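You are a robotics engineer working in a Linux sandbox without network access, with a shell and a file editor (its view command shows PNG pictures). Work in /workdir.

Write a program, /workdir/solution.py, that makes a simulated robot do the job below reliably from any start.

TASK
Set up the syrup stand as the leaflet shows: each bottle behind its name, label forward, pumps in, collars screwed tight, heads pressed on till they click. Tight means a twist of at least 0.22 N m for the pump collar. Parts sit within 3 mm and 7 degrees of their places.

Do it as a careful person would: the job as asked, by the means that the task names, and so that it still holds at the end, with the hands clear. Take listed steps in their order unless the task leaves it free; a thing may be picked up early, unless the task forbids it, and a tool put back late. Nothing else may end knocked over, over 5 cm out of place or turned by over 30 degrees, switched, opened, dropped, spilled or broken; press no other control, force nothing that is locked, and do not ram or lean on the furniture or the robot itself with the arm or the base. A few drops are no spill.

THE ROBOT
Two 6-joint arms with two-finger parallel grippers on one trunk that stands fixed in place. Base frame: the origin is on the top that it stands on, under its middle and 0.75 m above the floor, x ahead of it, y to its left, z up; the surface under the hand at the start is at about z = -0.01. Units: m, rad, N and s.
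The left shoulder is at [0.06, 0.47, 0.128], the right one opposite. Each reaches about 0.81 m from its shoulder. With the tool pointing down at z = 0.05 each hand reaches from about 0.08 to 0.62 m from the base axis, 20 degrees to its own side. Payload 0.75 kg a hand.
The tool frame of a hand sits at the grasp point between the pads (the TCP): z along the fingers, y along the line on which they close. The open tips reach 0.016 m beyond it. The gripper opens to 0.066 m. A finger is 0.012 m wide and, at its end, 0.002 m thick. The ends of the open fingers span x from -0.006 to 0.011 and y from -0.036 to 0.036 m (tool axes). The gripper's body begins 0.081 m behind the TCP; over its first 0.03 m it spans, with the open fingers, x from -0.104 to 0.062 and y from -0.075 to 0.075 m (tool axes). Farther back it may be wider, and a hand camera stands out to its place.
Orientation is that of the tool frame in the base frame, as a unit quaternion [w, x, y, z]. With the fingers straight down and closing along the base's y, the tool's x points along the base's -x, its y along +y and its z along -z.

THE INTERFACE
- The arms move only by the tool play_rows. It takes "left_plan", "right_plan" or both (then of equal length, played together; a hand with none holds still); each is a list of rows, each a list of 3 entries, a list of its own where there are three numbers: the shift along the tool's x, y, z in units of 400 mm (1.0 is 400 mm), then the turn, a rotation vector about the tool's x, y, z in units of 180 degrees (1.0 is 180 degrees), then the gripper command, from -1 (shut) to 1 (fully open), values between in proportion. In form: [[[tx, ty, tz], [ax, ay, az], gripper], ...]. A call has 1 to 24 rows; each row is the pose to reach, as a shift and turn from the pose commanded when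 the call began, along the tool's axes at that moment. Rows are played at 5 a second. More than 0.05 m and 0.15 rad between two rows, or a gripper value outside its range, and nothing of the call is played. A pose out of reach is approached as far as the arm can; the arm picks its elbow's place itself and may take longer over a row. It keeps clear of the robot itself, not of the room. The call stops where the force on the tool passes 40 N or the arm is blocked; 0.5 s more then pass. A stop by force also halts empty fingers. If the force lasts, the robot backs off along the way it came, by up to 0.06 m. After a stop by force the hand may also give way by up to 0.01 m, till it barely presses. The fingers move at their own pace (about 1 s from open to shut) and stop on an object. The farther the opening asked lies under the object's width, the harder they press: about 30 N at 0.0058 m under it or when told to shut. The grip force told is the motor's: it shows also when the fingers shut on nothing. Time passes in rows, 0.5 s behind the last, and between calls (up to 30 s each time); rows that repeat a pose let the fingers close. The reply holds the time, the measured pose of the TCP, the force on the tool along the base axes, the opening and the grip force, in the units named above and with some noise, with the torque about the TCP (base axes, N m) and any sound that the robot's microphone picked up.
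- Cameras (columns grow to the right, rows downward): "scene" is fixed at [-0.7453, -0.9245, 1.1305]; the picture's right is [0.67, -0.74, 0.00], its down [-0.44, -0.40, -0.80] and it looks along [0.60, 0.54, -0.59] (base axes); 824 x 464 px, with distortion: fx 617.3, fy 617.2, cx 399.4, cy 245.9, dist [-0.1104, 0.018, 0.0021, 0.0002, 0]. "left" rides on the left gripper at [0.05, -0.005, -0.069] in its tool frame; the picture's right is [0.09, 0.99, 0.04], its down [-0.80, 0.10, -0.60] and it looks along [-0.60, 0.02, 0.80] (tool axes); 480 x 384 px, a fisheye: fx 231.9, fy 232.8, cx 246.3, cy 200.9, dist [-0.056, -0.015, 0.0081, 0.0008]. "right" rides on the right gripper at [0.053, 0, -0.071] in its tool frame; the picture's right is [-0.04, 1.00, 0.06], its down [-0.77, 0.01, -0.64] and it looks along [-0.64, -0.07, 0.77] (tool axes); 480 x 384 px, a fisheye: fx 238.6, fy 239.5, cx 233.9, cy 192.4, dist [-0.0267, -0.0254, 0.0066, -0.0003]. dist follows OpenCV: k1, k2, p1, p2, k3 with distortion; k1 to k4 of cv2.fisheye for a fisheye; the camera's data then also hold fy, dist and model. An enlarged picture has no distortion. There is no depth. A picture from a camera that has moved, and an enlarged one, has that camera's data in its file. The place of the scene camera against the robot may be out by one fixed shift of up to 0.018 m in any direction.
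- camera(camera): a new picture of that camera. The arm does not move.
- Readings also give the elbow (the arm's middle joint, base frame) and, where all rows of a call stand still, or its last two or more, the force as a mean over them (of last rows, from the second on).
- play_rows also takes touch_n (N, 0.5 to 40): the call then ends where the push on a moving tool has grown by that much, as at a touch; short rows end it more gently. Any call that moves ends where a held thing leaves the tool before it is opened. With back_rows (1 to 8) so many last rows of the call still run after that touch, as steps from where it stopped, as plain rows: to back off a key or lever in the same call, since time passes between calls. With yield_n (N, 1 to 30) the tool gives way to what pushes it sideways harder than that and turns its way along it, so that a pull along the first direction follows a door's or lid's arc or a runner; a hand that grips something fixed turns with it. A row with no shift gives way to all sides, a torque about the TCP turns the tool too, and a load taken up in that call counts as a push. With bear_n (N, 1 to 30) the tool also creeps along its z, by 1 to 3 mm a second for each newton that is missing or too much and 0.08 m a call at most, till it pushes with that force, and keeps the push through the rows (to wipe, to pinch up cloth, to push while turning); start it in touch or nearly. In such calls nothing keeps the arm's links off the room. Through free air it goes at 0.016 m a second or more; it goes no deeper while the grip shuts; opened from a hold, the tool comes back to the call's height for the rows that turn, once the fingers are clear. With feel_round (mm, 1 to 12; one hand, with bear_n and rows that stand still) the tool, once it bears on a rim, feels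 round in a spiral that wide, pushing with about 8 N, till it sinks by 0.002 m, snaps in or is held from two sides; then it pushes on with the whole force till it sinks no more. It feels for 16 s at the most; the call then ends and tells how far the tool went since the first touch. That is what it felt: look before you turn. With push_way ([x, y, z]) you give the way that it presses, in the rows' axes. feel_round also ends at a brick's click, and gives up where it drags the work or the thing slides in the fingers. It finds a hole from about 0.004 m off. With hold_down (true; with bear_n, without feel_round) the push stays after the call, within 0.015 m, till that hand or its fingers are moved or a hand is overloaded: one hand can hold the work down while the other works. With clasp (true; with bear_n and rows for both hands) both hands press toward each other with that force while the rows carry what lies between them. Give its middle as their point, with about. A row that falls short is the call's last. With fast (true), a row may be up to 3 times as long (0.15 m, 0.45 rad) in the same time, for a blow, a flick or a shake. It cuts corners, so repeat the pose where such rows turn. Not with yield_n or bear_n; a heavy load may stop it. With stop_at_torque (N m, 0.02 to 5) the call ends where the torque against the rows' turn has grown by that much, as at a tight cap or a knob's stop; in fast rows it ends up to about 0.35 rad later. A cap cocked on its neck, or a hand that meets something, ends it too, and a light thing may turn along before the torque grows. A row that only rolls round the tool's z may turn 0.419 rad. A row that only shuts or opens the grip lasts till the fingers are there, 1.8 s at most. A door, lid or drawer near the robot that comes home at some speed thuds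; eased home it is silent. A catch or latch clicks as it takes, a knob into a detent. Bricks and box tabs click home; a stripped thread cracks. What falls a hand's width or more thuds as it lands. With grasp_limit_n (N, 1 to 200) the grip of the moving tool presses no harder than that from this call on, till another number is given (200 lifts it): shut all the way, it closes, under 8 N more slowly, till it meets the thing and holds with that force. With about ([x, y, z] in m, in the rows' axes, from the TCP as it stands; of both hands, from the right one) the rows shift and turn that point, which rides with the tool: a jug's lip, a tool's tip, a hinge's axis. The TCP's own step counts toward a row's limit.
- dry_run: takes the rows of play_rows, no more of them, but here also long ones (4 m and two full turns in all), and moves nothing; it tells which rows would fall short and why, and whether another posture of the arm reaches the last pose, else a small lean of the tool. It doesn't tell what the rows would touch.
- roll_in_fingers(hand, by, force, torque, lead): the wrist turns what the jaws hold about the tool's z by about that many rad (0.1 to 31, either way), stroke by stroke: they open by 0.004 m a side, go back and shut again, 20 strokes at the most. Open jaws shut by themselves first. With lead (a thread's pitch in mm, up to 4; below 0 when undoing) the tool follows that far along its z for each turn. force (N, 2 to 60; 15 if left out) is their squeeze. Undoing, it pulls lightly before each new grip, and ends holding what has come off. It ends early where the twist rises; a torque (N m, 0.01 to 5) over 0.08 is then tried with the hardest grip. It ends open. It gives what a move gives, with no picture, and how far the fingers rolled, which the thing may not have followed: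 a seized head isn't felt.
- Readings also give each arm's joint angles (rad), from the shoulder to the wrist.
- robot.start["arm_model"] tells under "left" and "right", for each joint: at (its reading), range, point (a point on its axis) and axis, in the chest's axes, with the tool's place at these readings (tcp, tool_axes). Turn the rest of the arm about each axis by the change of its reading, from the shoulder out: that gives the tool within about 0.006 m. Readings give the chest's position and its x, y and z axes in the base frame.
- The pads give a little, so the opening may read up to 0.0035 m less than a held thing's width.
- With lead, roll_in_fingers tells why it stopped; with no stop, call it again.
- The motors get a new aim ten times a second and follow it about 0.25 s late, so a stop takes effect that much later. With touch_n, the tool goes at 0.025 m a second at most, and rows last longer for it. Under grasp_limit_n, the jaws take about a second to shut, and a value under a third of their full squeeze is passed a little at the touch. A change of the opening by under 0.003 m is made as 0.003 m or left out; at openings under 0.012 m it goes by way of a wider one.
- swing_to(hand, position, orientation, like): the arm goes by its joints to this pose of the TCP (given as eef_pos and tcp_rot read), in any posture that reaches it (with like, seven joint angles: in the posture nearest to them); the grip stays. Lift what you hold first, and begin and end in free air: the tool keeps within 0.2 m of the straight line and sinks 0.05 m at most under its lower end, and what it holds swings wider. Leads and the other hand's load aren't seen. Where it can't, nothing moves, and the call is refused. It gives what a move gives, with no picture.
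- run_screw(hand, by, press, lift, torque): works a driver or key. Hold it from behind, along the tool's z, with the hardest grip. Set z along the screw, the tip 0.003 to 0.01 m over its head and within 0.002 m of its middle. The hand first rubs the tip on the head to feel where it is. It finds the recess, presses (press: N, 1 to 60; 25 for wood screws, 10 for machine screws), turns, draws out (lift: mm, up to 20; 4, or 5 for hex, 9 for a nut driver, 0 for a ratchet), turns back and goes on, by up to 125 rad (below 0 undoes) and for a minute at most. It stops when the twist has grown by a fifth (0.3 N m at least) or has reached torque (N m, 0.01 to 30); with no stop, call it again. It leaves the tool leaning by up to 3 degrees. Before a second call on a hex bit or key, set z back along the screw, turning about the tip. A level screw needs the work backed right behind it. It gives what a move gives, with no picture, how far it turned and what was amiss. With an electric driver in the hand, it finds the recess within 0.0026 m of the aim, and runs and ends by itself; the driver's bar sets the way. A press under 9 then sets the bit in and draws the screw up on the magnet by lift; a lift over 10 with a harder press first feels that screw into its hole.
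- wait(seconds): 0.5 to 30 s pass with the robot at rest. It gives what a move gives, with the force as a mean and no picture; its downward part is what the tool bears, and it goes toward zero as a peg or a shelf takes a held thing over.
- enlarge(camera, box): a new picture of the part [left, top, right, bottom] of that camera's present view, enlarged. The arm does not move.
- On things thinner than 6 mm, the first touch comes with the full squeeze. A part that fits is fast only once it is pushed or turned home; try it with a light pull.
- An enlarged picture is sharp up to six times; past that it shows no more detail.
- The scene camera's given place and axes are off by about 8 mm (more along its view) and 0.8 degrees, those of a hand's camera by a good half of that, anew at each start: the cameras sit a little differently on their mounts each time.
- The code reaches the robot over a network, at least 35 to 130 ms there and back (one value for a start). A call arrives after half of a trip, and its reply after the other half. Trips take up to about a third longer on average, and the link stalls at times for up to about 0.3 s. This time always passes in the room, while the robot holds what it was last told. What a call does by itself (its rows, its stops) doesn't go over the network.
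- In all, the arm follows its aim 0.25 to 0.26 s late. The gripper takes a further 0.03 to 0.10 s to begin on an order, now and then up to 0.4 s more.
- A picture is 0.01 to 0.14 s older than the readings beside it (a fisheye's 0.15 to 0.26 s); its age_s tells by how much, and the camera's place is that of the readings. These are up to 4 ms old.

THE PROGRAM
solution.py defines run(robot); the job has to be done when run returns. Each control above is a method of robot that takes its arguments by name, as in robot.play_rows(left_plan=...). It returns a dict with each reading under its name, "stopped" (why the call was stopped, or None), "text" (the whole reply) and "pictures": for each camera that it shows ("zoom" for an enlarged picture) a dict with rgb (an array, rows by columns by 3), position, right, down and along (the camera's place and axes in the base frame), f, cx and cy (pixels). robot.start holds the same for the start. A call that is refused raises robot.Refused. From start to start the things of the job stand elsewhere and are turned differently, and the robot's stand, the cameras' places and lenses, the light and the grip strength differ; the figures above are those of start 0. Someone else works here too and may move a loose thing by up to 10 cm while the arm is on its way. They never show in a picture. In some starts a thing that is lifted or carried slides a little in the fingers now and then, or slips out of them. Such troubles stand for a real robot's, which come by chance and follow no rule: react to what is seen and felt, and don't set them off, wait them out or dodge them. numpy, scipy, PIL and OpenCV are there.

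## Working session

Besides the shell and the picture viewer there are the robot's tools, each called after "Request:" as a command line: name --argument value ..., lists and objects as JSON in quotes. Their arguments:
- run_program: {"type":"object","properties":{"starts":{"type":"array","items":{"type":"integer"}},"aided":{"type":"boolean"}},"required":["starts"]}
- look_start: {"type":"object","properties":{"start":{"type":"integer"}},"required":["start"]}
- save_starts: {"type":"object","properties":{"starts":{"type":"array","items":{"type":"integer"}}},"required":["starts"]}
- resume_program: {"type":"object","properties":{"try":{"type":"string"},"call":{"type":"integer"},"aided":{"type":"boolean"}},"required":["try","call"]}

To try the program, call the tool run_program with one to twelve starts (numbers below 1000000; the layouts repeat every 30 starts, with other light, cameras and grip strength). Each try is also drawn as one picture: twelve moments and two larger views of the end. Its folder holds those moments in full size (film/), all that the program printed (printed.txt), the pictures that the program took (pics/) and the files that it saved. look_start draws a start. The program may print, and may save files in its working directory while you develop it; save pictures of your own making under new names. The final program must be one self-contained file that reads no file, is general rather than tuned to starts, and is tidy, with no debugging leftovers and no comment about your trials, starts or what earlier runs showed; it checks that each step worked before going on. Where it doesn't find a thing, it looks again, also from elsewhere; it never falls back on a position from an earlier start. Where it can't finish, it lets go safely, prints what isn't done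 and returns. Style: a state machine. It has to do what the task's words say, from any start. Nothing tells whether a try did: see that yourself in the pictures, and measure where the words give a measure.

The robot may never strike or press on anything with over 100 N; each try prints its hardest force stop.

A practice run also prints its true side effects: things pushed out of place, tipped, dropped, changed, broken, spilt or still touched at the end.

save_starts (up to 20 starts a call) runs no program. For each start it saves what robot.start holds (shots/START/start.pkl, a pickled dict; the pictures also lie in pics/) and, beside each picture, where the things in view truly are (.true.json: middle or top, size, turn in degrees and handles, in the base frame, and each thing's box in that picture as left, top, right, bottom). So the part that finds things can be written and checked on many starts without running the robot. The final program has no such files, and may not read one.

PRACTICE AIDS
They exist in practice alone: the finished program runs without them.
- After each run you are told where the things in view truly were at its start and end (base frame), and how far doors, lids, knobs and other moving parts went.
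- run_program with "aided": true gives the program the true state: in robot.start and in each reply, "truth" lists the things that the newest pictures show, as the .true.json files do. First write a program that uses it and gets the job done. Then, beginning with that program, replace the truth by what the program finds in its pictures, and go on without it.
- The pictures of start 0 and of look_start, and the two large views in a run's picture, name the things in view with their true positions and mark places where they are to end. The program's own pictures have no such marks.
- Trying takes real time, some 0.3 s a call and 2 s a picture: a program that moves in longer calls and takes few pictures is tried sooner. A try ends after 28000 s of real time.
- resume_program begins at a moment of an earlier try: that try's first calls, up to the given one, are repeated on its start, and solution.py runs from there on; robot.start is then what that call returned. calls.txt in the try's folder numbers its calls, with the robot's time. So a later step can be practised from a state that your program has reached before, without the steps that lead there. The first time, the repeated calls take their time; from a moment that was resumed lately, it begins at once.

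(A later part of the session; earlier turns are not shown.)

Request:
run_program --starts '[30,34,35,36,37,38]' --aided true

```text
start 30: the program ran to its end; ended at 1191 s after 683 calls; force stops 0; side effects: none; picture: runs/031_start30/film.png
truly, at the start (base frame, m): vanilla syrup bottle middle [0.169, 0.133, 0.046], turned -138.0 degrees; syrup pump middle [0.334, -0.319, 0.071], turned -47.0 degrees; cherry syrup bottle middle [0.423, 0.297, 0.046], turned 12.0 degrees; syrup pump middle [0.376, -0.348, 0.071], turned 18.0 degrees; mint syrup bottle middle [0.455, 0.148, 0.046], turned -90.0 degrees; syrup pump middle [0.417, -0.377, 0.071], turned -29.0 degrees; pump collar middle [0.313, 0.175, -0.002], turned -119.0 degrees; pump head middle [0.271, -0.2, 0.0], turned 152.0 degrees; pump collar middle [0.248, 0.109, -0.002], turned -18.0 degrees; pump head middle [0.188, -0.111, 0.0], turned -100.0 degrees; pump collar middle [0.236, 0.015, -0.002], turned -126.0 degrees; pump head middle [0.152, -0.163, 0.0], turned -98.0 degrees; syrup stand middle [0.357, -0.042, 0.005], turned -102.0 degrees; syrup stand leaflet middle [0.562, -0.066, 0.123], turned -100.0 degrees; pump holder middle [0.376, -0.348, 0.046], turned -35.0 degrees; wooden hopper lid middle [0.377, 0.405, 0.0], turned -111.0 degrees
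truly, at the end (base frame, m): vanilla syrup bottle middle [0.381, 0.031, 0.056], turned -104.0 degrees; syrup pump middle [0.365, -0.043, 0.082], turned 2.0 degrees; cherry syrup bottle middle [0.365, -0.043, 0.056], turned -104.0 degrees; syrup pump middle [0.381, 0.031, 0.082], turned 84.0 degrees; mint syrup bottle middle [0.35, -0.118, 0.056], turned -104.0 degrees; syrup pump middle [0.35, -0.118, 0.082], turned -37.0 degrees; pump collar middle [0.35, -0.118, 0.109], turned -32.0 degrees; pump head middle [0.352, -0.04, 0.153], turned -105.0 degrees; pump collar middle [0.365, -0.043, 0.109], turned 117.0 degrees; pump head middle [0.367, 0.034, 0.153], turned -102.0 degrees; pump collar middle [0.381, 0.031, 0.109], turned -37.0 degrees; pump head middle [0.336, -0.115, 0.153], turned -102.0 degrees; pump holder middle [0.376, -0.348, 0.046], turned -35.0 degrees; copper grounds spout middle [0.296, 0.534, 0.009], turned -136.0 degrees; timer knob middle [0.34, 0.481, -0.001], turned -116.0 degrees; wooden hopper lid middle [0.377, 0.405, 0.0], turned -111.0 degrees
320 the collar is not where it was
The syrup stand is set up.

start 34: the program ran to its end; ended at 476 s after 298 calls; force stops 0; side effects: none; picture: runs/031_start34/film.png
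truly, at the start (base frame, m): vanilla syrup bottle middle [0.313, 0.184, 0.053], turned -32.0 degrees; syrup pump middle [0.358, -0.399, 0.079], turned -163.0 degrees; cherry syrup bottle middle [0.486, 0.155, 0.053], turned -105.0 degrees; syrup pump middle [0.411, -0.395, 0.079], turned -2.0 degrees; mint syrup bottle middle [0.35, 0.305, 0.053], turned -113.0 degrees; syrup pump middle [0.464, -0.391, 0.079], turned -35.0 degrees; pump collar middle [0.205, 0.023, 0.002], turned -88.0 degrees; pump head middle [0.291, -0.12, 0.005], turned -85.0 degrees; pump collar middle [0.298, 0.024, 0.002], turned -122.0 degrees; pump head middle [0.244, -0.195, 0.005], turned -64.0 degrees; pump collar middle [0.247, -0.074, 0.002], turned -110.0 degrees; pump head middle [0.148, -0.089, 0.005], turned -128.0 degrees; syrup stand middle [0.399, -0.071, 0.01], turned -92.0 degrees; pump holder middle [0.411, -0.395, 0.052], turned 4.0 degrees; syrup stand leaflet middle [0.614, -0.077, 0.127], turned -93.0 degrees; finger guard middle [0.423, 0.374, 0.008], turned -133.0 degrees
truly, at the end (base frame, m): vanilla syrup bottle middle [0.412, 0.007, 0.063], turned -92.0 degrees; syrup pump middle [0.358, -0.399, 0.079], turned -163.0 degrees; cherry syrup bottle middle [0.486, 0.155, 0.053], turned -105.0 degrees; syrup pump middle [0.411, -0.395, 0.079], turned -2.0 degrees; mint syrup bottle middle [0.345, 0.302, 0.053], turned -110.0 degrees; syrup pump middle [0.464, -0.391, 0.079], turned -35.0 degrees; pump collar middle [0.205, 0.023, 0.002], turned -88.0 degrees; pump head middle [0.291, -0.12, 0.005], turned -85.0 degrees; pump collar middle [0.298, 0.024, 0.002], turned -122.0 degrees; pump head middle [0.244, -0.195, 0.005], turned -64.0 degrees; pump collar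 middle [0.247, -0.074, 0.002], turned -110.0 degrees; pump head middle [0.148, -0.089, 0.005], turned -128.0 degrees; copper grounds spout middle [0.285, 0.455, 0.013], turned -37.0 degrees; timer knob middle [0.234, 0.406, 0.003], turned -109.0 degrees; wooden hopper lid middle [0.33, 0.394, 0.004], turned -87.0 degrees; rubber bellows middle [0.346, 0.486, 0.011], turned -93.0 degrees
176 the mint bottle can't be made out in the fingers
195 the mint bottle can't be made out in the fingers
212 the mint bottle can't be made out in the fingers
232 the mint bottle can't be made out in the fingers
250 the mint bottle can't be made out in the fingers
269 the mint bottle can't be made out in the fingers
Not done: bottle 2, bottle 3, pump 1, pump 2, pump 3, collar 1, collar 2, collar 3, head 1, head 2, head 3. Last trouble: the mint bottle can't be made out in the fingers.

start 35: the program ran to its end; ended at 368 s after 195 calls; force stops 0; side effects: none; picture: runs/031_start35/film.png
truly, at the start (base frame, m): vanilla syrup bottle middle [0.39, 0.275, 0.054], turned 166.0 degrees; syrup pump middle [0.027, -0.296, 0.079], turned 148.0 degrees; cherry syrup bottle middle [0.327, 0.156, 0.054], turned -106.0 degrees; syrup pump middle [0.076, -0.312, 0.079], turned -92.0 degrees; mint syrup bottle middle [0.188, 0.146, 0.054], turned -119.0 degrees; syrup pump middle [0.124, -0.329, 0.079], turned -15.0 degrees; pump collar middle [0.242, 0.064, 0.005], turned -107.0 degrees; pump head middle [0.132, -0.072, 0.007], turned -98.0 degrees; pump collar middle [0.194, 0.012, 0.005], turned -115.0 degrees; pump head middle [0.168, -0.13, 0.007], turned -121.0 degrees; pump collar middle [0.156, -0.021, 0.005], turned -118.0 degrees; pump head middle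 [0.103, -0.104, 0.007], turned -137.0 degrees; syrup stand leaflet middle [0.48, -0.101, 0.129], turned -112.0 degrees; syrup stand middle [0.295, -0.065, 0.012], turned -105.0 degrees; pump holder middle [0.076, -0.312, 0.053], turned -18.0 degrees; finger guard middle [0.457, 0.345, 0.01], turned -154.0 degrees
truly, at the end (base frame, m): vanilla syrup bottle middle [0.39, 0.275, 0.054], turned 166.0 degrees; syrup pump middle [0.027, -0.296, 0.079], turned 148.0 degrees; cherry syrup bottle middle [0.327, 0.156, 0.054], turned -106.0 degrees; syrup pump middle [0.076, -0.312, 0.079], turned -92.0 degrees; mint syrup bottle middle [0.188, 0.146, 0.054], turned -119.0 degrees; syrup pump middle [0.124, -0.329, 0.079], turned -15.0 degrees; pump collar middle [0.242, 0.064, 0.005], turned -107.0 degrees; pump head middle [0.132, -0.072, 0.007], turned -98.0 degrees; pump collar middle [0.194, 0.012, 0.005], turned -115.0 degrees; pump head middle [0.168, -0.13, 0.007], turned -121.0 degrees; pump collar middle [0.156, -0.021, 0.005], turned -118.0 degrees; pump head middle [0.103, -0.104, 0.007], turned -137.0 degrees; wooden hopper lid middle [0.307, 0.414, 0.007], turned -128.0 degrees; timer knob middle [0.231, 0.419, 0.005], turned -137.0 degrees; copper grounds spout middle [0.233, 0.533, 0.015], turned -54.0 degrees; rubber bellows middle [0.365, 0.485, 0.014], turned -105.0 degrees
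151 the mint bottle is not where it was
158 the mint bottle is not where it was
165 the mint bottle is not where it was
172 the mint bottle is not where it was
179 the mint bottle is not where it was
186 the mint bottle is not where it was
Not done: bottle 1, bottle 2, bottle 3, pump 1, pump 2, pump 3, collar 1, collar 2, collar 3, head 1, head 2, head 3. Last trouble: the mint bottle is not where it was.

start 36: the program ran to its end; ended at 780 s after 430 calls; force stops 0; side effects: none; picture: runs/031_start36/film.png
truly, at the start (base frame, m): vanilla syrup bottle middle [0.379, 0.31, 0.049], turned 136.0 degrees; syrup pump middle [0.203, -0.265, 0.075], turned -84.0 degrees; cherry syrup bottle middle [0.14, 0.108, 0.049], turned -94.0 degrees; syrup pump middle [0.255, -0.27, 0.075], turned 100.0 degrees; mint syrup bottle middle [0.492, 0.168, 0.049], turned -47.0 degrees; syrup pump middle [0.307, -0.275, 0.075], turned -137.0 degrees; pump collar middle [0.298, 0.176, -0.001], turned -57.0 degrees; pump head middle [0.273, -0.066, 0.001], turned -97.0 degrees; pump collar middle [0.251, 0.091, -0.001], turned -72.0 degrees; pump head middle [0.38, -0.173, 0.001], turned -120.0 degrees; pump collar middle [0.25, -0.016, -0.001], turned -106.0 degrees; pump head middle [0.218, -0.157, 0.001], turned -68.0 degrees; syrup stand middle [0.392, -0.011, 0.006], turned -83.0 degrees; pump holder middle [0.255, -0.27, 0.048], turned -5.0 degrees; syrup stand leaflet middle [0.589, -0.097, 0.123], turned -96.0 degrees; wooden hopper lid middle [0.355, 0.392, 0.001], turned -66.0 degrees
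truly, at the end (base frame, m): vanilla syrup bottle middle [0.441, 0.379, 0.016], turned 144.0 degrees; syrup pump middle [0.203, -0.265, 0.075], turned -84.0 degrees; cherry syrup bottle middle [0.4, -0.008, 0.058], turned -83.0 degrees; syrup pump middle [0.255, -0.27, 0.075], turned 100.0 degrees; mint syrup bottle middle [0.492, 0.168, 0.049], turned -47.0 degrees; syrup pump middle [0.307, -0.275, 0.075], turned -137.0 degrees; pump collar middle [0.298, 0.176, -0.001], turned -57.0 degrees; pump head middle [0.273, -0.066, 0.001], turned -97.0 degrees; pump collar middle [0.251, 0.091, -0.001], turned -72.0 degrees; pump head middle [0.38, -0.173, 0.001], turned -120.0 degrees; pump collar middle [0.25, -0.016, -0.001], turned -106.0 degrees; pump head middle [0.218, -0.157, 0.001], turned -68.0 degrees; timer knob middle [0.258, 0.433, 0.0], turned -102.0 degrees; rubber bellows middle [0.31, 0.495, 0.007], turned -107.0 degrees; pump holder middle [0.255, -0.27, 0.048], turned -5.0 degrees; copper grounds spout middle [0.212, 0.545, 0.011], turned -67.0 degrees
268 the vanilla bottle can't be made out in the fingers
294 the vanilla bottle can't be made out in the fingers
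320 the left arm was stopped: stopped in row 7 (left hand): the held thing left the tool; the 
421 no bottle can be brought to its place
423 no bottle can be brought to its place
425 no bottle can be brought to its place
Not done: bottle 1, bottle 3, pump 1, pump 2, pump 3, collar 1, collar 2, collar 3, head 1, head 2, head 3. Last trouble: no bottle can be brought to its place.

start 37: the program ran to its end; ended at 492 s after 298 calls; force stops 0; side effects: none; picture: runs/031_start37/film.png
truly, at the start (base frame, m): vanilla syrup bottle middle [0.463, 0.366, 0.05], turned -10.0 degrees; syrup pump middle [0.11, -0.307, 0.076], turned -87.0 degrees; cherry syrup bottle middle [0.378, 0.231, 0.05], turned -118.0 degrees; syrup pump middle [0.161, -0.297, 0.076], turned 25.0 degrees; mint syrup bottle middle [0.352, 0.139, 0.05], turned -70.0 degrees; syrup pump middle [0.213, -0.288, 0.076], turned -71.0 degrees; pump collar middle [0.161, 0.103, 0.0], turned -126.0 degrees; pump head middle [0.172, -0.047, 0.002], turned -124.0 degrees; pump collar middle [0.221, 0.082, 0.0], turned 124.0 degrees; pump head middle [0.26, -0.18, 0.002], turned -115.0 degrees; pump collar middle [0.189, 0.006, 0.0], turned -71.0 degrees; pump head middle [0.198, -0.164, 0.002], turned 54.0 degrees; syrup stand middle [0.336, -0.037, 0.007], turned -112.0 degrees; syrup stand leaflet middle [0.532, -0.042, 0.125], turned -104.0 degrees; pump holder middle [0.161, -0.297, 0.049], turned 11.0 degrees; wooden hopper lid middle [0.359, 0.386, 0.002], turned -54.0 degrees
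truly, at the end (base frame, m): vanilla syrup bottle middle [0.463, 0.366, 0.05], turned -10.0 degrees; syrup pump middle [0.11, -0.307, 0.076], turned -87.0 degrees; cherry syrup bottle middle [0.383, 0.227, 0.05], turned -114.0 degrees; syrup pump middle [0.161, -0.297, 0.076], turned 25.0 degrees; mint syrup bottle middle [0.316, -0.113, 0.06], turned -112.0 degrees; syrup pump middle [0.213, -0.288, 0.076], turned -71.0 degrees; pump collar middle [0.161, 0.103, 0.0], turned -126.0 degrees; pump head middle [0.172, -0.047, 0.002], turned -124.0 degrees; pump collar middle [0.221, 0.082, 0.0], turned 124.0 degrees; pump head middle [0.26, -0.18, 0.002], turned -115.0 degrees; pump collar middle [0.189, 0.006, 0.0], turned -71.0 degrees; pump head middle [0.198, -0.164, 0.002], turned 54.0 degrees; copper grounds spout middle [0.288, 0.484, 0.012], turned -95.0 degrees; timer knob middle [0.237, 0.439, 0.001], turned -138.0 degrees; pump holder middle [0.161, -0.297, 0.049], turned 11.0 degrees; wooden hopper lid middle [0.359, 0.386, 0.002], turned -54.0 degrees
181 the cherry bottle can't be made out in the fingers
198 the cherry bottle can't be made out in the fingers
217 the cherry bottle can't be made out in the fingers
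234 the cherry bottle can't be made out in the fingers
253 the cherry bottle can't be made out in the fingers
270 the cherry bottle can't be made out in the fingers
Not done: bottle 1, bottle 2, pump 1, pump 2, pump 3, collar 1, collar 2, collar 3, head 1, head 2, head 3. Last trouble: the cherry bottle can't be made out in the fingers.

start 38: the program ran to its end; ended at 572 s after 326 calls; force stops 0; side effects: none; picture: runs/031_start38/film.png
truly, at the start (base frame, m): vanilla syrup bottle middle [0.337, 0.137, 0.056], turned 146.0 degrees; syrup pump middle [0.318, -0.417, 0.081], turned 27.0 degrees; cherry syrup bottle middle [0.45, 0.076, 0.056], turned -121.0 degrees; syrup pump middle [0.365, -0.395, 0.081], turned 161.0 degrees; mint syrup bottle middle [0.177, 0.197, 0.056], turned -118.0 degrees; syrup pump middle [0.411, -0.372, 0.081], turned 154.0 degrees; pump collar middle [0.178, 0.008, 0.007], turned -104.0 degrees; pump head middle [0.255, -0.144, 0.009], turned 43.0 degrees; pump collar middle [0.294, 0.054, 0.007], turned -122.0 degrees; pump head middle [0.156, -0.167, 0.009], turned -57.0 degrees; pump collar middle [0.203, -0.114, 0.007], turned -77.0 degrees; pump head middle [0.202, -0.29, 0.009], turned -115.0 degrees; pump holder middle [0.365, -0.395, 0.055], turned 26.0 degrees; syrup stand middle [0.353, -0.099, 0.014], turned -100.0 degrees; syrup stand leaflet middle [0.567, -0.123, 0.131], turned -100.0 degrees; wooden hopper lid middle [0.366, 0.298, 0.009], turned -130.0 degrees
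truly, at the end (base frame, m): vanilla syrup bottle middle [0.337, 0.137, 0.056], turned 146.0 degrees; syrup pump middle [0.318, -0.417, 0.081], turned 27.0 degrees; cherry syrup bottle middle [0.45, 0.076, 0.056], turned -121.0 degrees; syrup pump middle [0.365, -0.395, 0.081], turned 161.0 degrees; mint syrup bottle middle [0.174, 0.208, 0.056], turned -117.0 degrees; syrup pump middle [0.411, -0.372, 0.081], turned 154.0 degrees; pump collar middle [0.178, 0.008, 0.007], turned -104.0 degrees; pump head middle [0.255, -0.144, 0.009], turned 43.0 degrees; pump collar middle [0.294, 0.054, 0.007], turned -122.0 degrees; pump head middle [0.156, -0.167, 0.009], turned -57.0 degrees; pump collar middle [0.203, -0.114, 0.007], turned -77.0 degrees; pump head middle [0.202, -0.29, 0.009], turned -115.0 degrees; copper grounds spout middle [0.287, 0.474, 0.019], turned -55.0 degrees; pump holder middle [0.365, -0.395, 0.055], turned 26.0 degrees; timer knob middle [0.23, 0.388, 0.008], turned -143.0 degrees; rubber bellows middle [0.374, 0.416, 0.015], turned -141.0 degrees
163 the mint bottle can't be made out in the fingers
189 the mint bottle can't be made out in the fingers
218 the mint bottle can't be made out in the fingers
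241 the mint bottle can't be made out in the fingers
262 the mint bottle can't be made out in the fingers
287 the mint bottle can't be made out in the fingers
Not done: bottle 1, bottle 2, bottle 3, pump 1, pump 2, pump 3, collar 1, collar 2, collar 3, head 1, head 2, head 3. Last trouble: the mint bottle can't be made out in the fingers.
```

```bash
cd /workdir && ls && wc -l src/*.py && cat mk sq
```

```text
__pycache__
dev
mk
pics
runs
shots
solution.py
sq
src
start0
tmp
  122 src/1_geometry.py
  288 src/2_arm.py
  243 src/3_vision.py
  230 src/4_shapes.py
   65 src/5_spotting.py
  319 src/6_world.py
  144 src/7_finding.py
  324 src/8_handling.py
  100 src/91_screwing.py
  175 src/92_job.py
 2010 total
#!/bin/bash
# ./mk [dev files...]
cd /workdir; cat src/[0-9]*.py "$@" > solution.py; python3 -m py_compile solution.py && wc -l solution.py
#!/bin/bash
# squeeze log lines
sed -E 's/ +/ /g; s/\[ /[/g; s/ \]/]/g; s/(^|[^0-9])0\./\1./g; s/np\.float64//g' | cut -c1-${1:-190}
```

```bash
cd /workdir && cat src/1_geometry.py src/2_arm.py
```

```text
import collections
import contextlib
import functools
import itertools

import cv2
import numpy as np
from scipy.ndimage import gaussian_filter1d
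from scipy.spatial.transform import Rotation

# ------------------------------------------------------------------ geometry

MM = 0.001
DEG = np.pi / 180
EX, EY, EZ = np.eye(3)
DOWN = np.diag([-1.0, 1.0, -1.0])
norm = np.linalg.norm


class Trouble(Exception):
    """A step did not go as it should."""


def unit(v):
    return v / (norm(v, axis=-1, keepdims=True) + 1e-12)


def wrap(angle):
    return (angle + np.pi) % (2 * np.pi) - np.pi


def heading(v):
    return np.arctan2(v[1], v[0])


def level(angle):
    """The level unit vector of a heading."""
    return np.array([np.cos(angle), np.sin(angle), 0.0])


def eased(count):
    """Shares of a way that begin and end slowly."""
    return (1 - np.cos(np.pi * np.arange(1, count + 1) / count)) / 2


def corners(middle, size):
    return np.add(middle, np.array(list(itertools.product((-0.5, 0.5), repeat=3))) * size)


def rotm(vector):
    return cv2.Rodrigues(np.asarray(vector, float))[0]


def rotv(matrix):
    return Rotation.from_matrix(matrix).as_rotvec()


def rz(angle):
    return rotm(EZ * angle)


class Pose:
    """A rigid frame: its origin p and its axes R (as columns)."""

    def __init__(self, p=(0, 0, 0), R=None):
        self.p = np.array(p, float)
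        self.R = np.eye(3) if R is None else R

    def __matmul__(self, other):
        return Pose(self.p + self.R @ other.p, self.R @ other.R)

    def __call__(self, points):
        return np.asarray(points, float) @ self.R.T + self.p

    def inv(self):
        return Pose(-self.R.T @ self.p, self.R.T)

    def moved(self, shift, turn=(0, 0, 0)):
        """Shifted along, and turned in place about, the outer axes."""
        return Pose(self.p + shift, rotm(turn) @ self.R)

    def raised(self, height):
        return Pose(self.p + height * EZ, self.R)

    def turned(self, angles):
        """A list of this pose, turned about its own z by each of the angles."""
        return [self @ Pose(R=rz(angle)) for angle in angles]

    def to(self, other):
        """The shift and turn (six numbers) that lead to the other pose."""
        return np.r_[other.p - self.p, rotv(other.R @ self.R.T)]

    def upright(self):
        return Pose(self.p, rz(self.yaw))

    @property
    def yaw(self):
        return np.arctan2(self.R[1, 0] - self.R[0, 1], self.R[0, 0] + self.R[1, 1])

    @property
    def tilt(self):
        return np.arccos(np.clip(self.R[2, 2], -1, 1))


def line(start, end, pace):
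    """Poses that ease along a straight line, about pace apart."""
    way = start.to(end)
    count = int(max(norm(way[:3]) / pace, norm(way[3:]) / 0.09)) + 2
    return [start.moved(share * way[:3], share * way[3:]) for share in eased(count)]


def tool_rot(yaw, pitch=0.0, bank=0.0):
    """Tool axes: the camera faces yaw; the fingers lean that way by pitch and to the left by bank."""
    return rz(yaw) @ rotm([bank, -pitch, 0.0]) @ DOWN


def tool_angles(R):
    yaw = Pose(R=R @ DOWN).yaw
    lean = rotv(rz(-yaw) @ R @ DOWN)
    return np.array([yaw, -lean[1], lean[0]])


# ---------------------------------------------------------------------- arms

JOINTS = [0, 1, 3, 4, 5, 6]
JOINT_AXES = [EZ, EY, EY, EX, EY, EX]
FLANGE = np.array([[0.0, 0, 1], [0, 1, 0], [-1, 0, 0]])
FULL_GAP = 0.066
# The joints' stiffness (N m a rad), how far gravity draws them from their aims, and how far friction holds them back.
STIFFNESS = np.array([200, 290, 270, 90, 110, 40])
SAG = np.array([0, -22.5, -10, 8, -1, 0]) * 1e-3
FRICTION, FRICTION_OF_LOAD = 2e-3, 0.52
# What is calibrated of an arm: joint offsets, shift and turn of the camera, sag of four joints, lean of the base.
ARM_ERROR_SPREAD = np.r_[np.array([2, 1, 1, 4, 4, 4]) * DEG, [5 * MM] * 3, [0.45 * DEG] * 3, [0.3 * DEG] * 6]


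class Link:
    """The connection to the robot, with its latest readings."""

    def __init__(self, robot):
        self.robot = robot
        self.readings, self.sounds = robot.start, ""

    def call(self, control, **arguments):
        try:
            reply = getattr(self.robot, control)(**arguments)
        except self.robot.Refused as refusal:
            raise Trouble(f"{control} was refused: {refusal}") from None
        if "time_s" in reply:
            self.readings = reply
            self.sounds += "".join(row for row in reply["text"].splitlines() if row.startswith("heard"))
        return reply

    def clicked(self):
        return "snap" in self.sounds or "click" in self.sounds


def camera_pose(picture):
    axes = np.array([picture["right"], picture["down"], picture["along"]]).T
    return Pose(picture["position"], Rotation.from_matrix(axes).as_matrix())


def gravity_loads(q):
    """How much of its greatest gravity load each joint bears, roughly."""
    upper, fore = np.cos(np.cumsum(q[1:3]))
    hand = np.cos(q[4]) * fore - np.sin(q[4]) * np.cos(q[3]) * np.sin(q[1] + q[2])
    return np.array([0, 0.7 * upper + 0.45 * fore + 0.1 * hand, fore + 0.2 * hand, np.sin(q[4]) * np.sin(q[3]) * fore, hand, 0])


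class Arm:
    """One arm. Poses given to and by it are true poses: the calibrated errors are taken off here."""

    def __init__(self, link, name):
        self.link, self.name = link, name
        start = link.robot.start
        model, chest = start["arm_model"][name], np.array(start["chest position"])
        points = np.array(model["point"]) + chest
        tool = Pose(model["tcp"] + chest, Rotation.from_matrix(np.array(model["tool_axes"]).T).as_matrix())
        self.shoulder = points[1]
        self.side = np.sign(self.shoulder[1])
        self.lengths = [0, norm(points[3] - points[1]), norm(points[5] - points[3]), 0, 0, norm(tool.p - points[5])]
        q = self.inverse(tool)
        self.signs = np.sign((self.chain(q)[2] * np.array(model["axis"])[JOINTS]).sum(1))
        self.zero = q - self.signs * np.array(model["at"])[JOINTS]
        self.limits = np.sort(self.zero + self.signs * np.array(model["range"])[JOINTS].T, axis=0)
        self.told_mount = tool.inv() @ camera_pose(start["pictures"][name])
        self.errors = np.zeros(len(ARM_ERROR_SPREAD))
        self.aim, self.bias = tool, np.zeros(6)
        self.opening = FULL_GAP
        self.held, self.in_hand = None, None

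    # kinematics

    def chain(self, q):
        """The tool's pose, and a point and the axis of each joint."""
        p, R, points, axes = self.shoulder, np.eye(3), [], []
        for angle, axis, length in zip(q, JOINT_AXES, self.lengths):
            points.append(p)
            axes.append(R @ axis)
            R = R @ rotm(axis * angle)
            p = p + length * R[:, 0]
        return Pose(p, R @ FLANGE), np.array(points), np.array(axes)

    def forward(self, q):
        return self.chain(q)[0]

    def wrist(self, pose):
        return pose.p - self.lengths[5] * pose.R[:, 2] - self.shoulder

    def drawn_in(self, pose):
        """The pose, brought toward the shoulder if it is too far."""
        wrist = self.wrist(pose)
        reach = np.sqrt(max((0.977 * sum(self.lengths[1:3])) ** 2 - wrist[2] ** 2, 0))
        return pose.moved(min(0, reach - norm(wrist[:2])) * level(heading(wrist)))

    def inverse(self, pose):
        """Joint angles with the elbow up; the elbow is straight where the pose is too far."""
        upper, fore = self.lengths[1:3]
        wrist = self.wrist(pose)
        elbow = np.arccos(np.clip((wrist @ wrist - upper**2 - fore**2) / (2 * upper * fore), -1, 1))
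        waist = heading(wrist)
        lift = -np.arctan2(wrist[2], norm(wrist[:2])) - np.arctan2(fore * np.sin(elbow), upper + fore * np.cos(elbow))
        W = (rz(waist) @ rotm(EY * (lift + elbow))).T @ pose.R @ FLANGE.T
        return np.array([waist, lift, elbow, np.arctan2(W[1, 0], -W[2, 0]),
                         np.arccos(np.clip(W[0, 0], -1, 1)), np.arctan2(W[0, 1], W[0, 2])])

    def jacobian(self, q, point):
        _, points, axes = self.chain(q)
        return np.vstack([np.cross(axes, point - points).T, axes.T])

    def ease(self, pose):
        """How far (rad) the pose is from a joint's limit, a straight elbow or a straight wrist."""
        q = self.inverse(pose)
        read = q - self.errors[:6]
        return min((read - self.limits[0]).min() - 0.06, (self.limits[1] - read).min() - 0.06,
                   q[2] - 0.42, q[4] - 0.4, 1.4 - abs(q[3]))

    def true_forward(self, q, errors=None):
        """Where the tool truly is at these readings."""
        errors = self.errors if errors is None else errors
        tool = self.forward(q + errors[:6] + np.r_[0, errors[12:16], 0] * gravity_loads(q))
        lean = rotm(np.r_[errors[16:], 0])
        return Pose(self.shoulder - lean @ self.shoulder, lean) @ tool

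    def readings_for(self, pose):
        q = self.inverse(pose)
        guess = q - self.errors[:6]
        return guess + wrap(q - self.inverse(self.true_forward(guess)))

    def mount(self, errors=None):
        """The camera's true pose in the tool frame."""
        errors = self.errors if errors is None else errors
        return self.told_mount.moved(errors[6:9], errors[9:12])

    def camera_joints(self, told):
        """The joint readings that go with the told pose of the camera."""
        return self.inverse(told @ self.told_mount.inv())

    # readings

    def reading(self, what):
        return np.array(self.link.readings[f"{self.name}_{what}"], float)

    def joints(self):
        """The joint readings, refined by the finer reading of the tool's place."""
        q = self.zero + self.signs * self.reading("joint angles")[JOINTS]
        told = Pose(self.reading("eef_pos"), Rotation.from_quat(np.roll(self.reading("tcp_rot"), -1)).as_matrix())
        weight = np.repeat([6.0, 0.6], 3)
        J = self.jacobian(q, told.p) * weight[:, None]
        return q + np.linalg.solve(J.T @ J + np.eye(6), J.T @ (self.forward(q).to(told) * weight))

    def pose(self):
        return self.true_forward(self.joints())

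    def gap(self):
        return float(self.reading("finger_gap"))

    def empty(self):
        return self.gap() < 3 * MM

    # motion

    def send(self, aims, **options):
        """Plays motor aims (poses) as rows. Gives why the robot stopped, or None."""
        poses = []
        for aim in aims:
            last = poses[-1] if poses else self.aim
            step = last.to(aim)
            count = int(max(norm(step[:3]) / 0.048, norm(step[3:]) / 0.145)) + 1
            poses += [last.moved(*np.split(step * (i + 1) / count, 2)) for i in range(count)]
        grip = float(np.clip(2 * self.opening / FULL_GAP - 1, -1, 1))
        for first in range(0, len(poses), 24):
            steps = [self.aim.inv() @ pose for pose in poses[first:first + 24]]
            rows = [[(step.p / 0.4).tolist(), (rotv(step.R) / np.pi).tolist(), grip] for step in steps]
            reply = self.link.call("play_rows", **{f"{self.name}_plan": rows}, **options)
            self.aim = self.aim @ steps[-1]
            self.aim.R = Rotation.from_matrix(self.aim.R).as_matrix()
            if reply["stopped"] or "out of reach" in reply["text"]:
                self.anchor()
                return reply["stopped"] or "out of reach"
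        return None

    def anchor(self):
        """Gives the motors a known aim that holds the arm where it is."""
        q, like = self.joints(), np.zeros(7)
        like[JOINTS] = self.signs * (q - self.zero)
        self.aim, self.bias = self.forward(q), np.zeros(6)
        aim = self.forward(q + self.lead(q, 0))
        with contextlib.suppress(Trouble):
            self.link.call("swing_to", hand=self.name, position=aim.p.tolist(), like=like.tolist(),
                           orientation=np.roll(Rotation.from_matrix(aim.R).as_quat(), 1).tolist())
            self.aim = aim

    def lead(self, q, ways, push=0.0):
        """How far the aims lie ahead of joints that move in some ways (-1 to 1), while the tool pushes down (N)."""
        weight = WEIGHTS.get(self.held.kind, 0) if self.held else 0
        sag = SAG * gravity_loads(q) + self.jacobian(q, self.forward(q).p)[2] * (weight - push) / STIFFNESS
        return sag + ways * (FRICTION + FRICTION_OF_LOAD * abs(sag)) + self.bias

    def drive(self, path, push=0.0, learn=0.5, **options):
        """Leads the joints along a path of readings. A share of the miss at its end is made up for from then on."""
        last, ways, aims = self.joints(), np.zeros(6), []
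        for q in path:
            ways = np.clip(ways + (q - last) / 0.0012, -1, 1)
            aims.append(self.forward(q + self.lead(q, ways, push)))
            last = q
        stopped = self.send(aims, **options)
        if not stopped:
            self.bias = np.clip(self.bias + learn * (last - self.joints()), -0.015, 0.015)
        return stopped

    def follow(self, poses, **options):
        return self.drive([self.readings_for(pose) for pose in poses], **options)

    def sweep(self, start, end):
        """Poses on a way round the shoulder on which the tool keeps its lean."""
        ends = []
        for pose in (start, end):
            q, (yaw, pitch, bank) = self.inverse(pose), tool_angles(pose.R)
            wrist = self.wrist(pose)
            ends.append(np.array([q[0], norm(wrist[:2]), wrist[2], q[0] - q[5] + wrap(yaw - q[0] + q[5]), pitch, bank]))
        poses = []
        for share in eased(int(max(norm(end.p - start.p) / 0.022, norm((ends[1] - ends[0])[3:]) / 0.1)) + 2):
            waist, out, up, *angles = ends[0] + share * (ends[1] - ends[0])
            R = tool_rot(*angles)
            poses.append(Pose(self.shoulder + out * level(waist) + up * EZ + self.lengths[5] * R[:, 2], R))
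        return poses

    def swing(self, start, end):
        """Poses on the way that the joints go most simply."""
        first, last = self.inverse(start), self.inverse(end)
        count = int(max(norm(end.p - start.p) / 0.032, abs(last - first).max() / 0.1)) + 2
        return [self.forward(first + share * (last - first)) for share in eased(count)]

    def move(self, goal, pace=0.015):
        """Goes through free air on a straight line."""
        self.insist(self.follow(line(self.pose(), goal, pace)))

    def insist(self, stopped):
        if stopped:
            raise Trouble(f"the {self.name} arm was stopped: {stopped}")

    def off(self, goal, point):
        """The shift of a point of the tool, and the turn, that lead to the goal."""
        pose = self.pose()
        return np.r_[goal(point) - pose(point), pose.to(goal)[3:]]

    def nudge(self, goal, point, rise, **options):
        """A small move that brings a point of the tool in line with its place at the goal, while it rises or sinks."""
        weight = 1 / np.array([0.2 * MM, 0.2 * MM, 3 * MM, 0.4 * DEG, 0.4 * DEG, 0.4 * DEG])
        effort = 1 / np.array([0.02, 0.002, 0.004, 0.02, 0.02, 0.03])
        q, off = self.joints(), self.off(goal, point) * [1, 1, 0, 1, 1, 1]
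        J = self.jacobian(q + self.errors[:6], self.pose()(point))
        weighted = J * weight[:, None]
        step = np.linalg.solve(weighted.T @ weighted + np.diag(effort**2), weighted.T @ (off * weight))
        step += np.linalg.solve(J, np.r_[rise * EZ, 0, 0, 0])
        shares = np.linspace(0, 1, 3 + int(abs(rise) / (3 * MM)))[1:]
        self.insist(self.drive([q + share * step for share in shares], **options))

    def settle(self, goal, point, within=0.5 * MM, tries=6):
        for _ in range(tries):
            off = self.off(goal, point)
            rise = off[2] if abs(off[2]) > within + MM else 0.0
            if norm(off[:2]) < within and not rise and norm(off[3:]) < 0.8 * DEG:
                return
            self.nudge(goal, point, rise, learn=0.35)

    def lower(self, goal, point, push=3.0, step=4 * MM, free=np.inf):
        """Goes down in steps to the goal, or till it is borne against a push (N). Gives the height that is left.

        Nothing is met higher than free above the goal.
        """
        height, pushing = -self.off(goal, point)[2], 0.0
        while height > MM and pushing <= push:
            before, down = height, np.clip(height, 2 * MM, step)
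            self.nudge(goal, point, -down, push=pushing, learn=0.35 * (height - down > free))
            height = -self.off(goal, point)[2]
            pushing = pushing + push / 2 if before - height < 0.3 * down else 0.0
        return height

    def relax(self):
        """Stops pushing."""
        self.insist(self.drive([self.joints()] * 2, learn=0))

    def grip(self, opening):
        """Moves the fingers to an opening (m); 0 shuts them with all their force."""
        self.opening = opening
        self.insist(self.send([self.aim] * 3))
```

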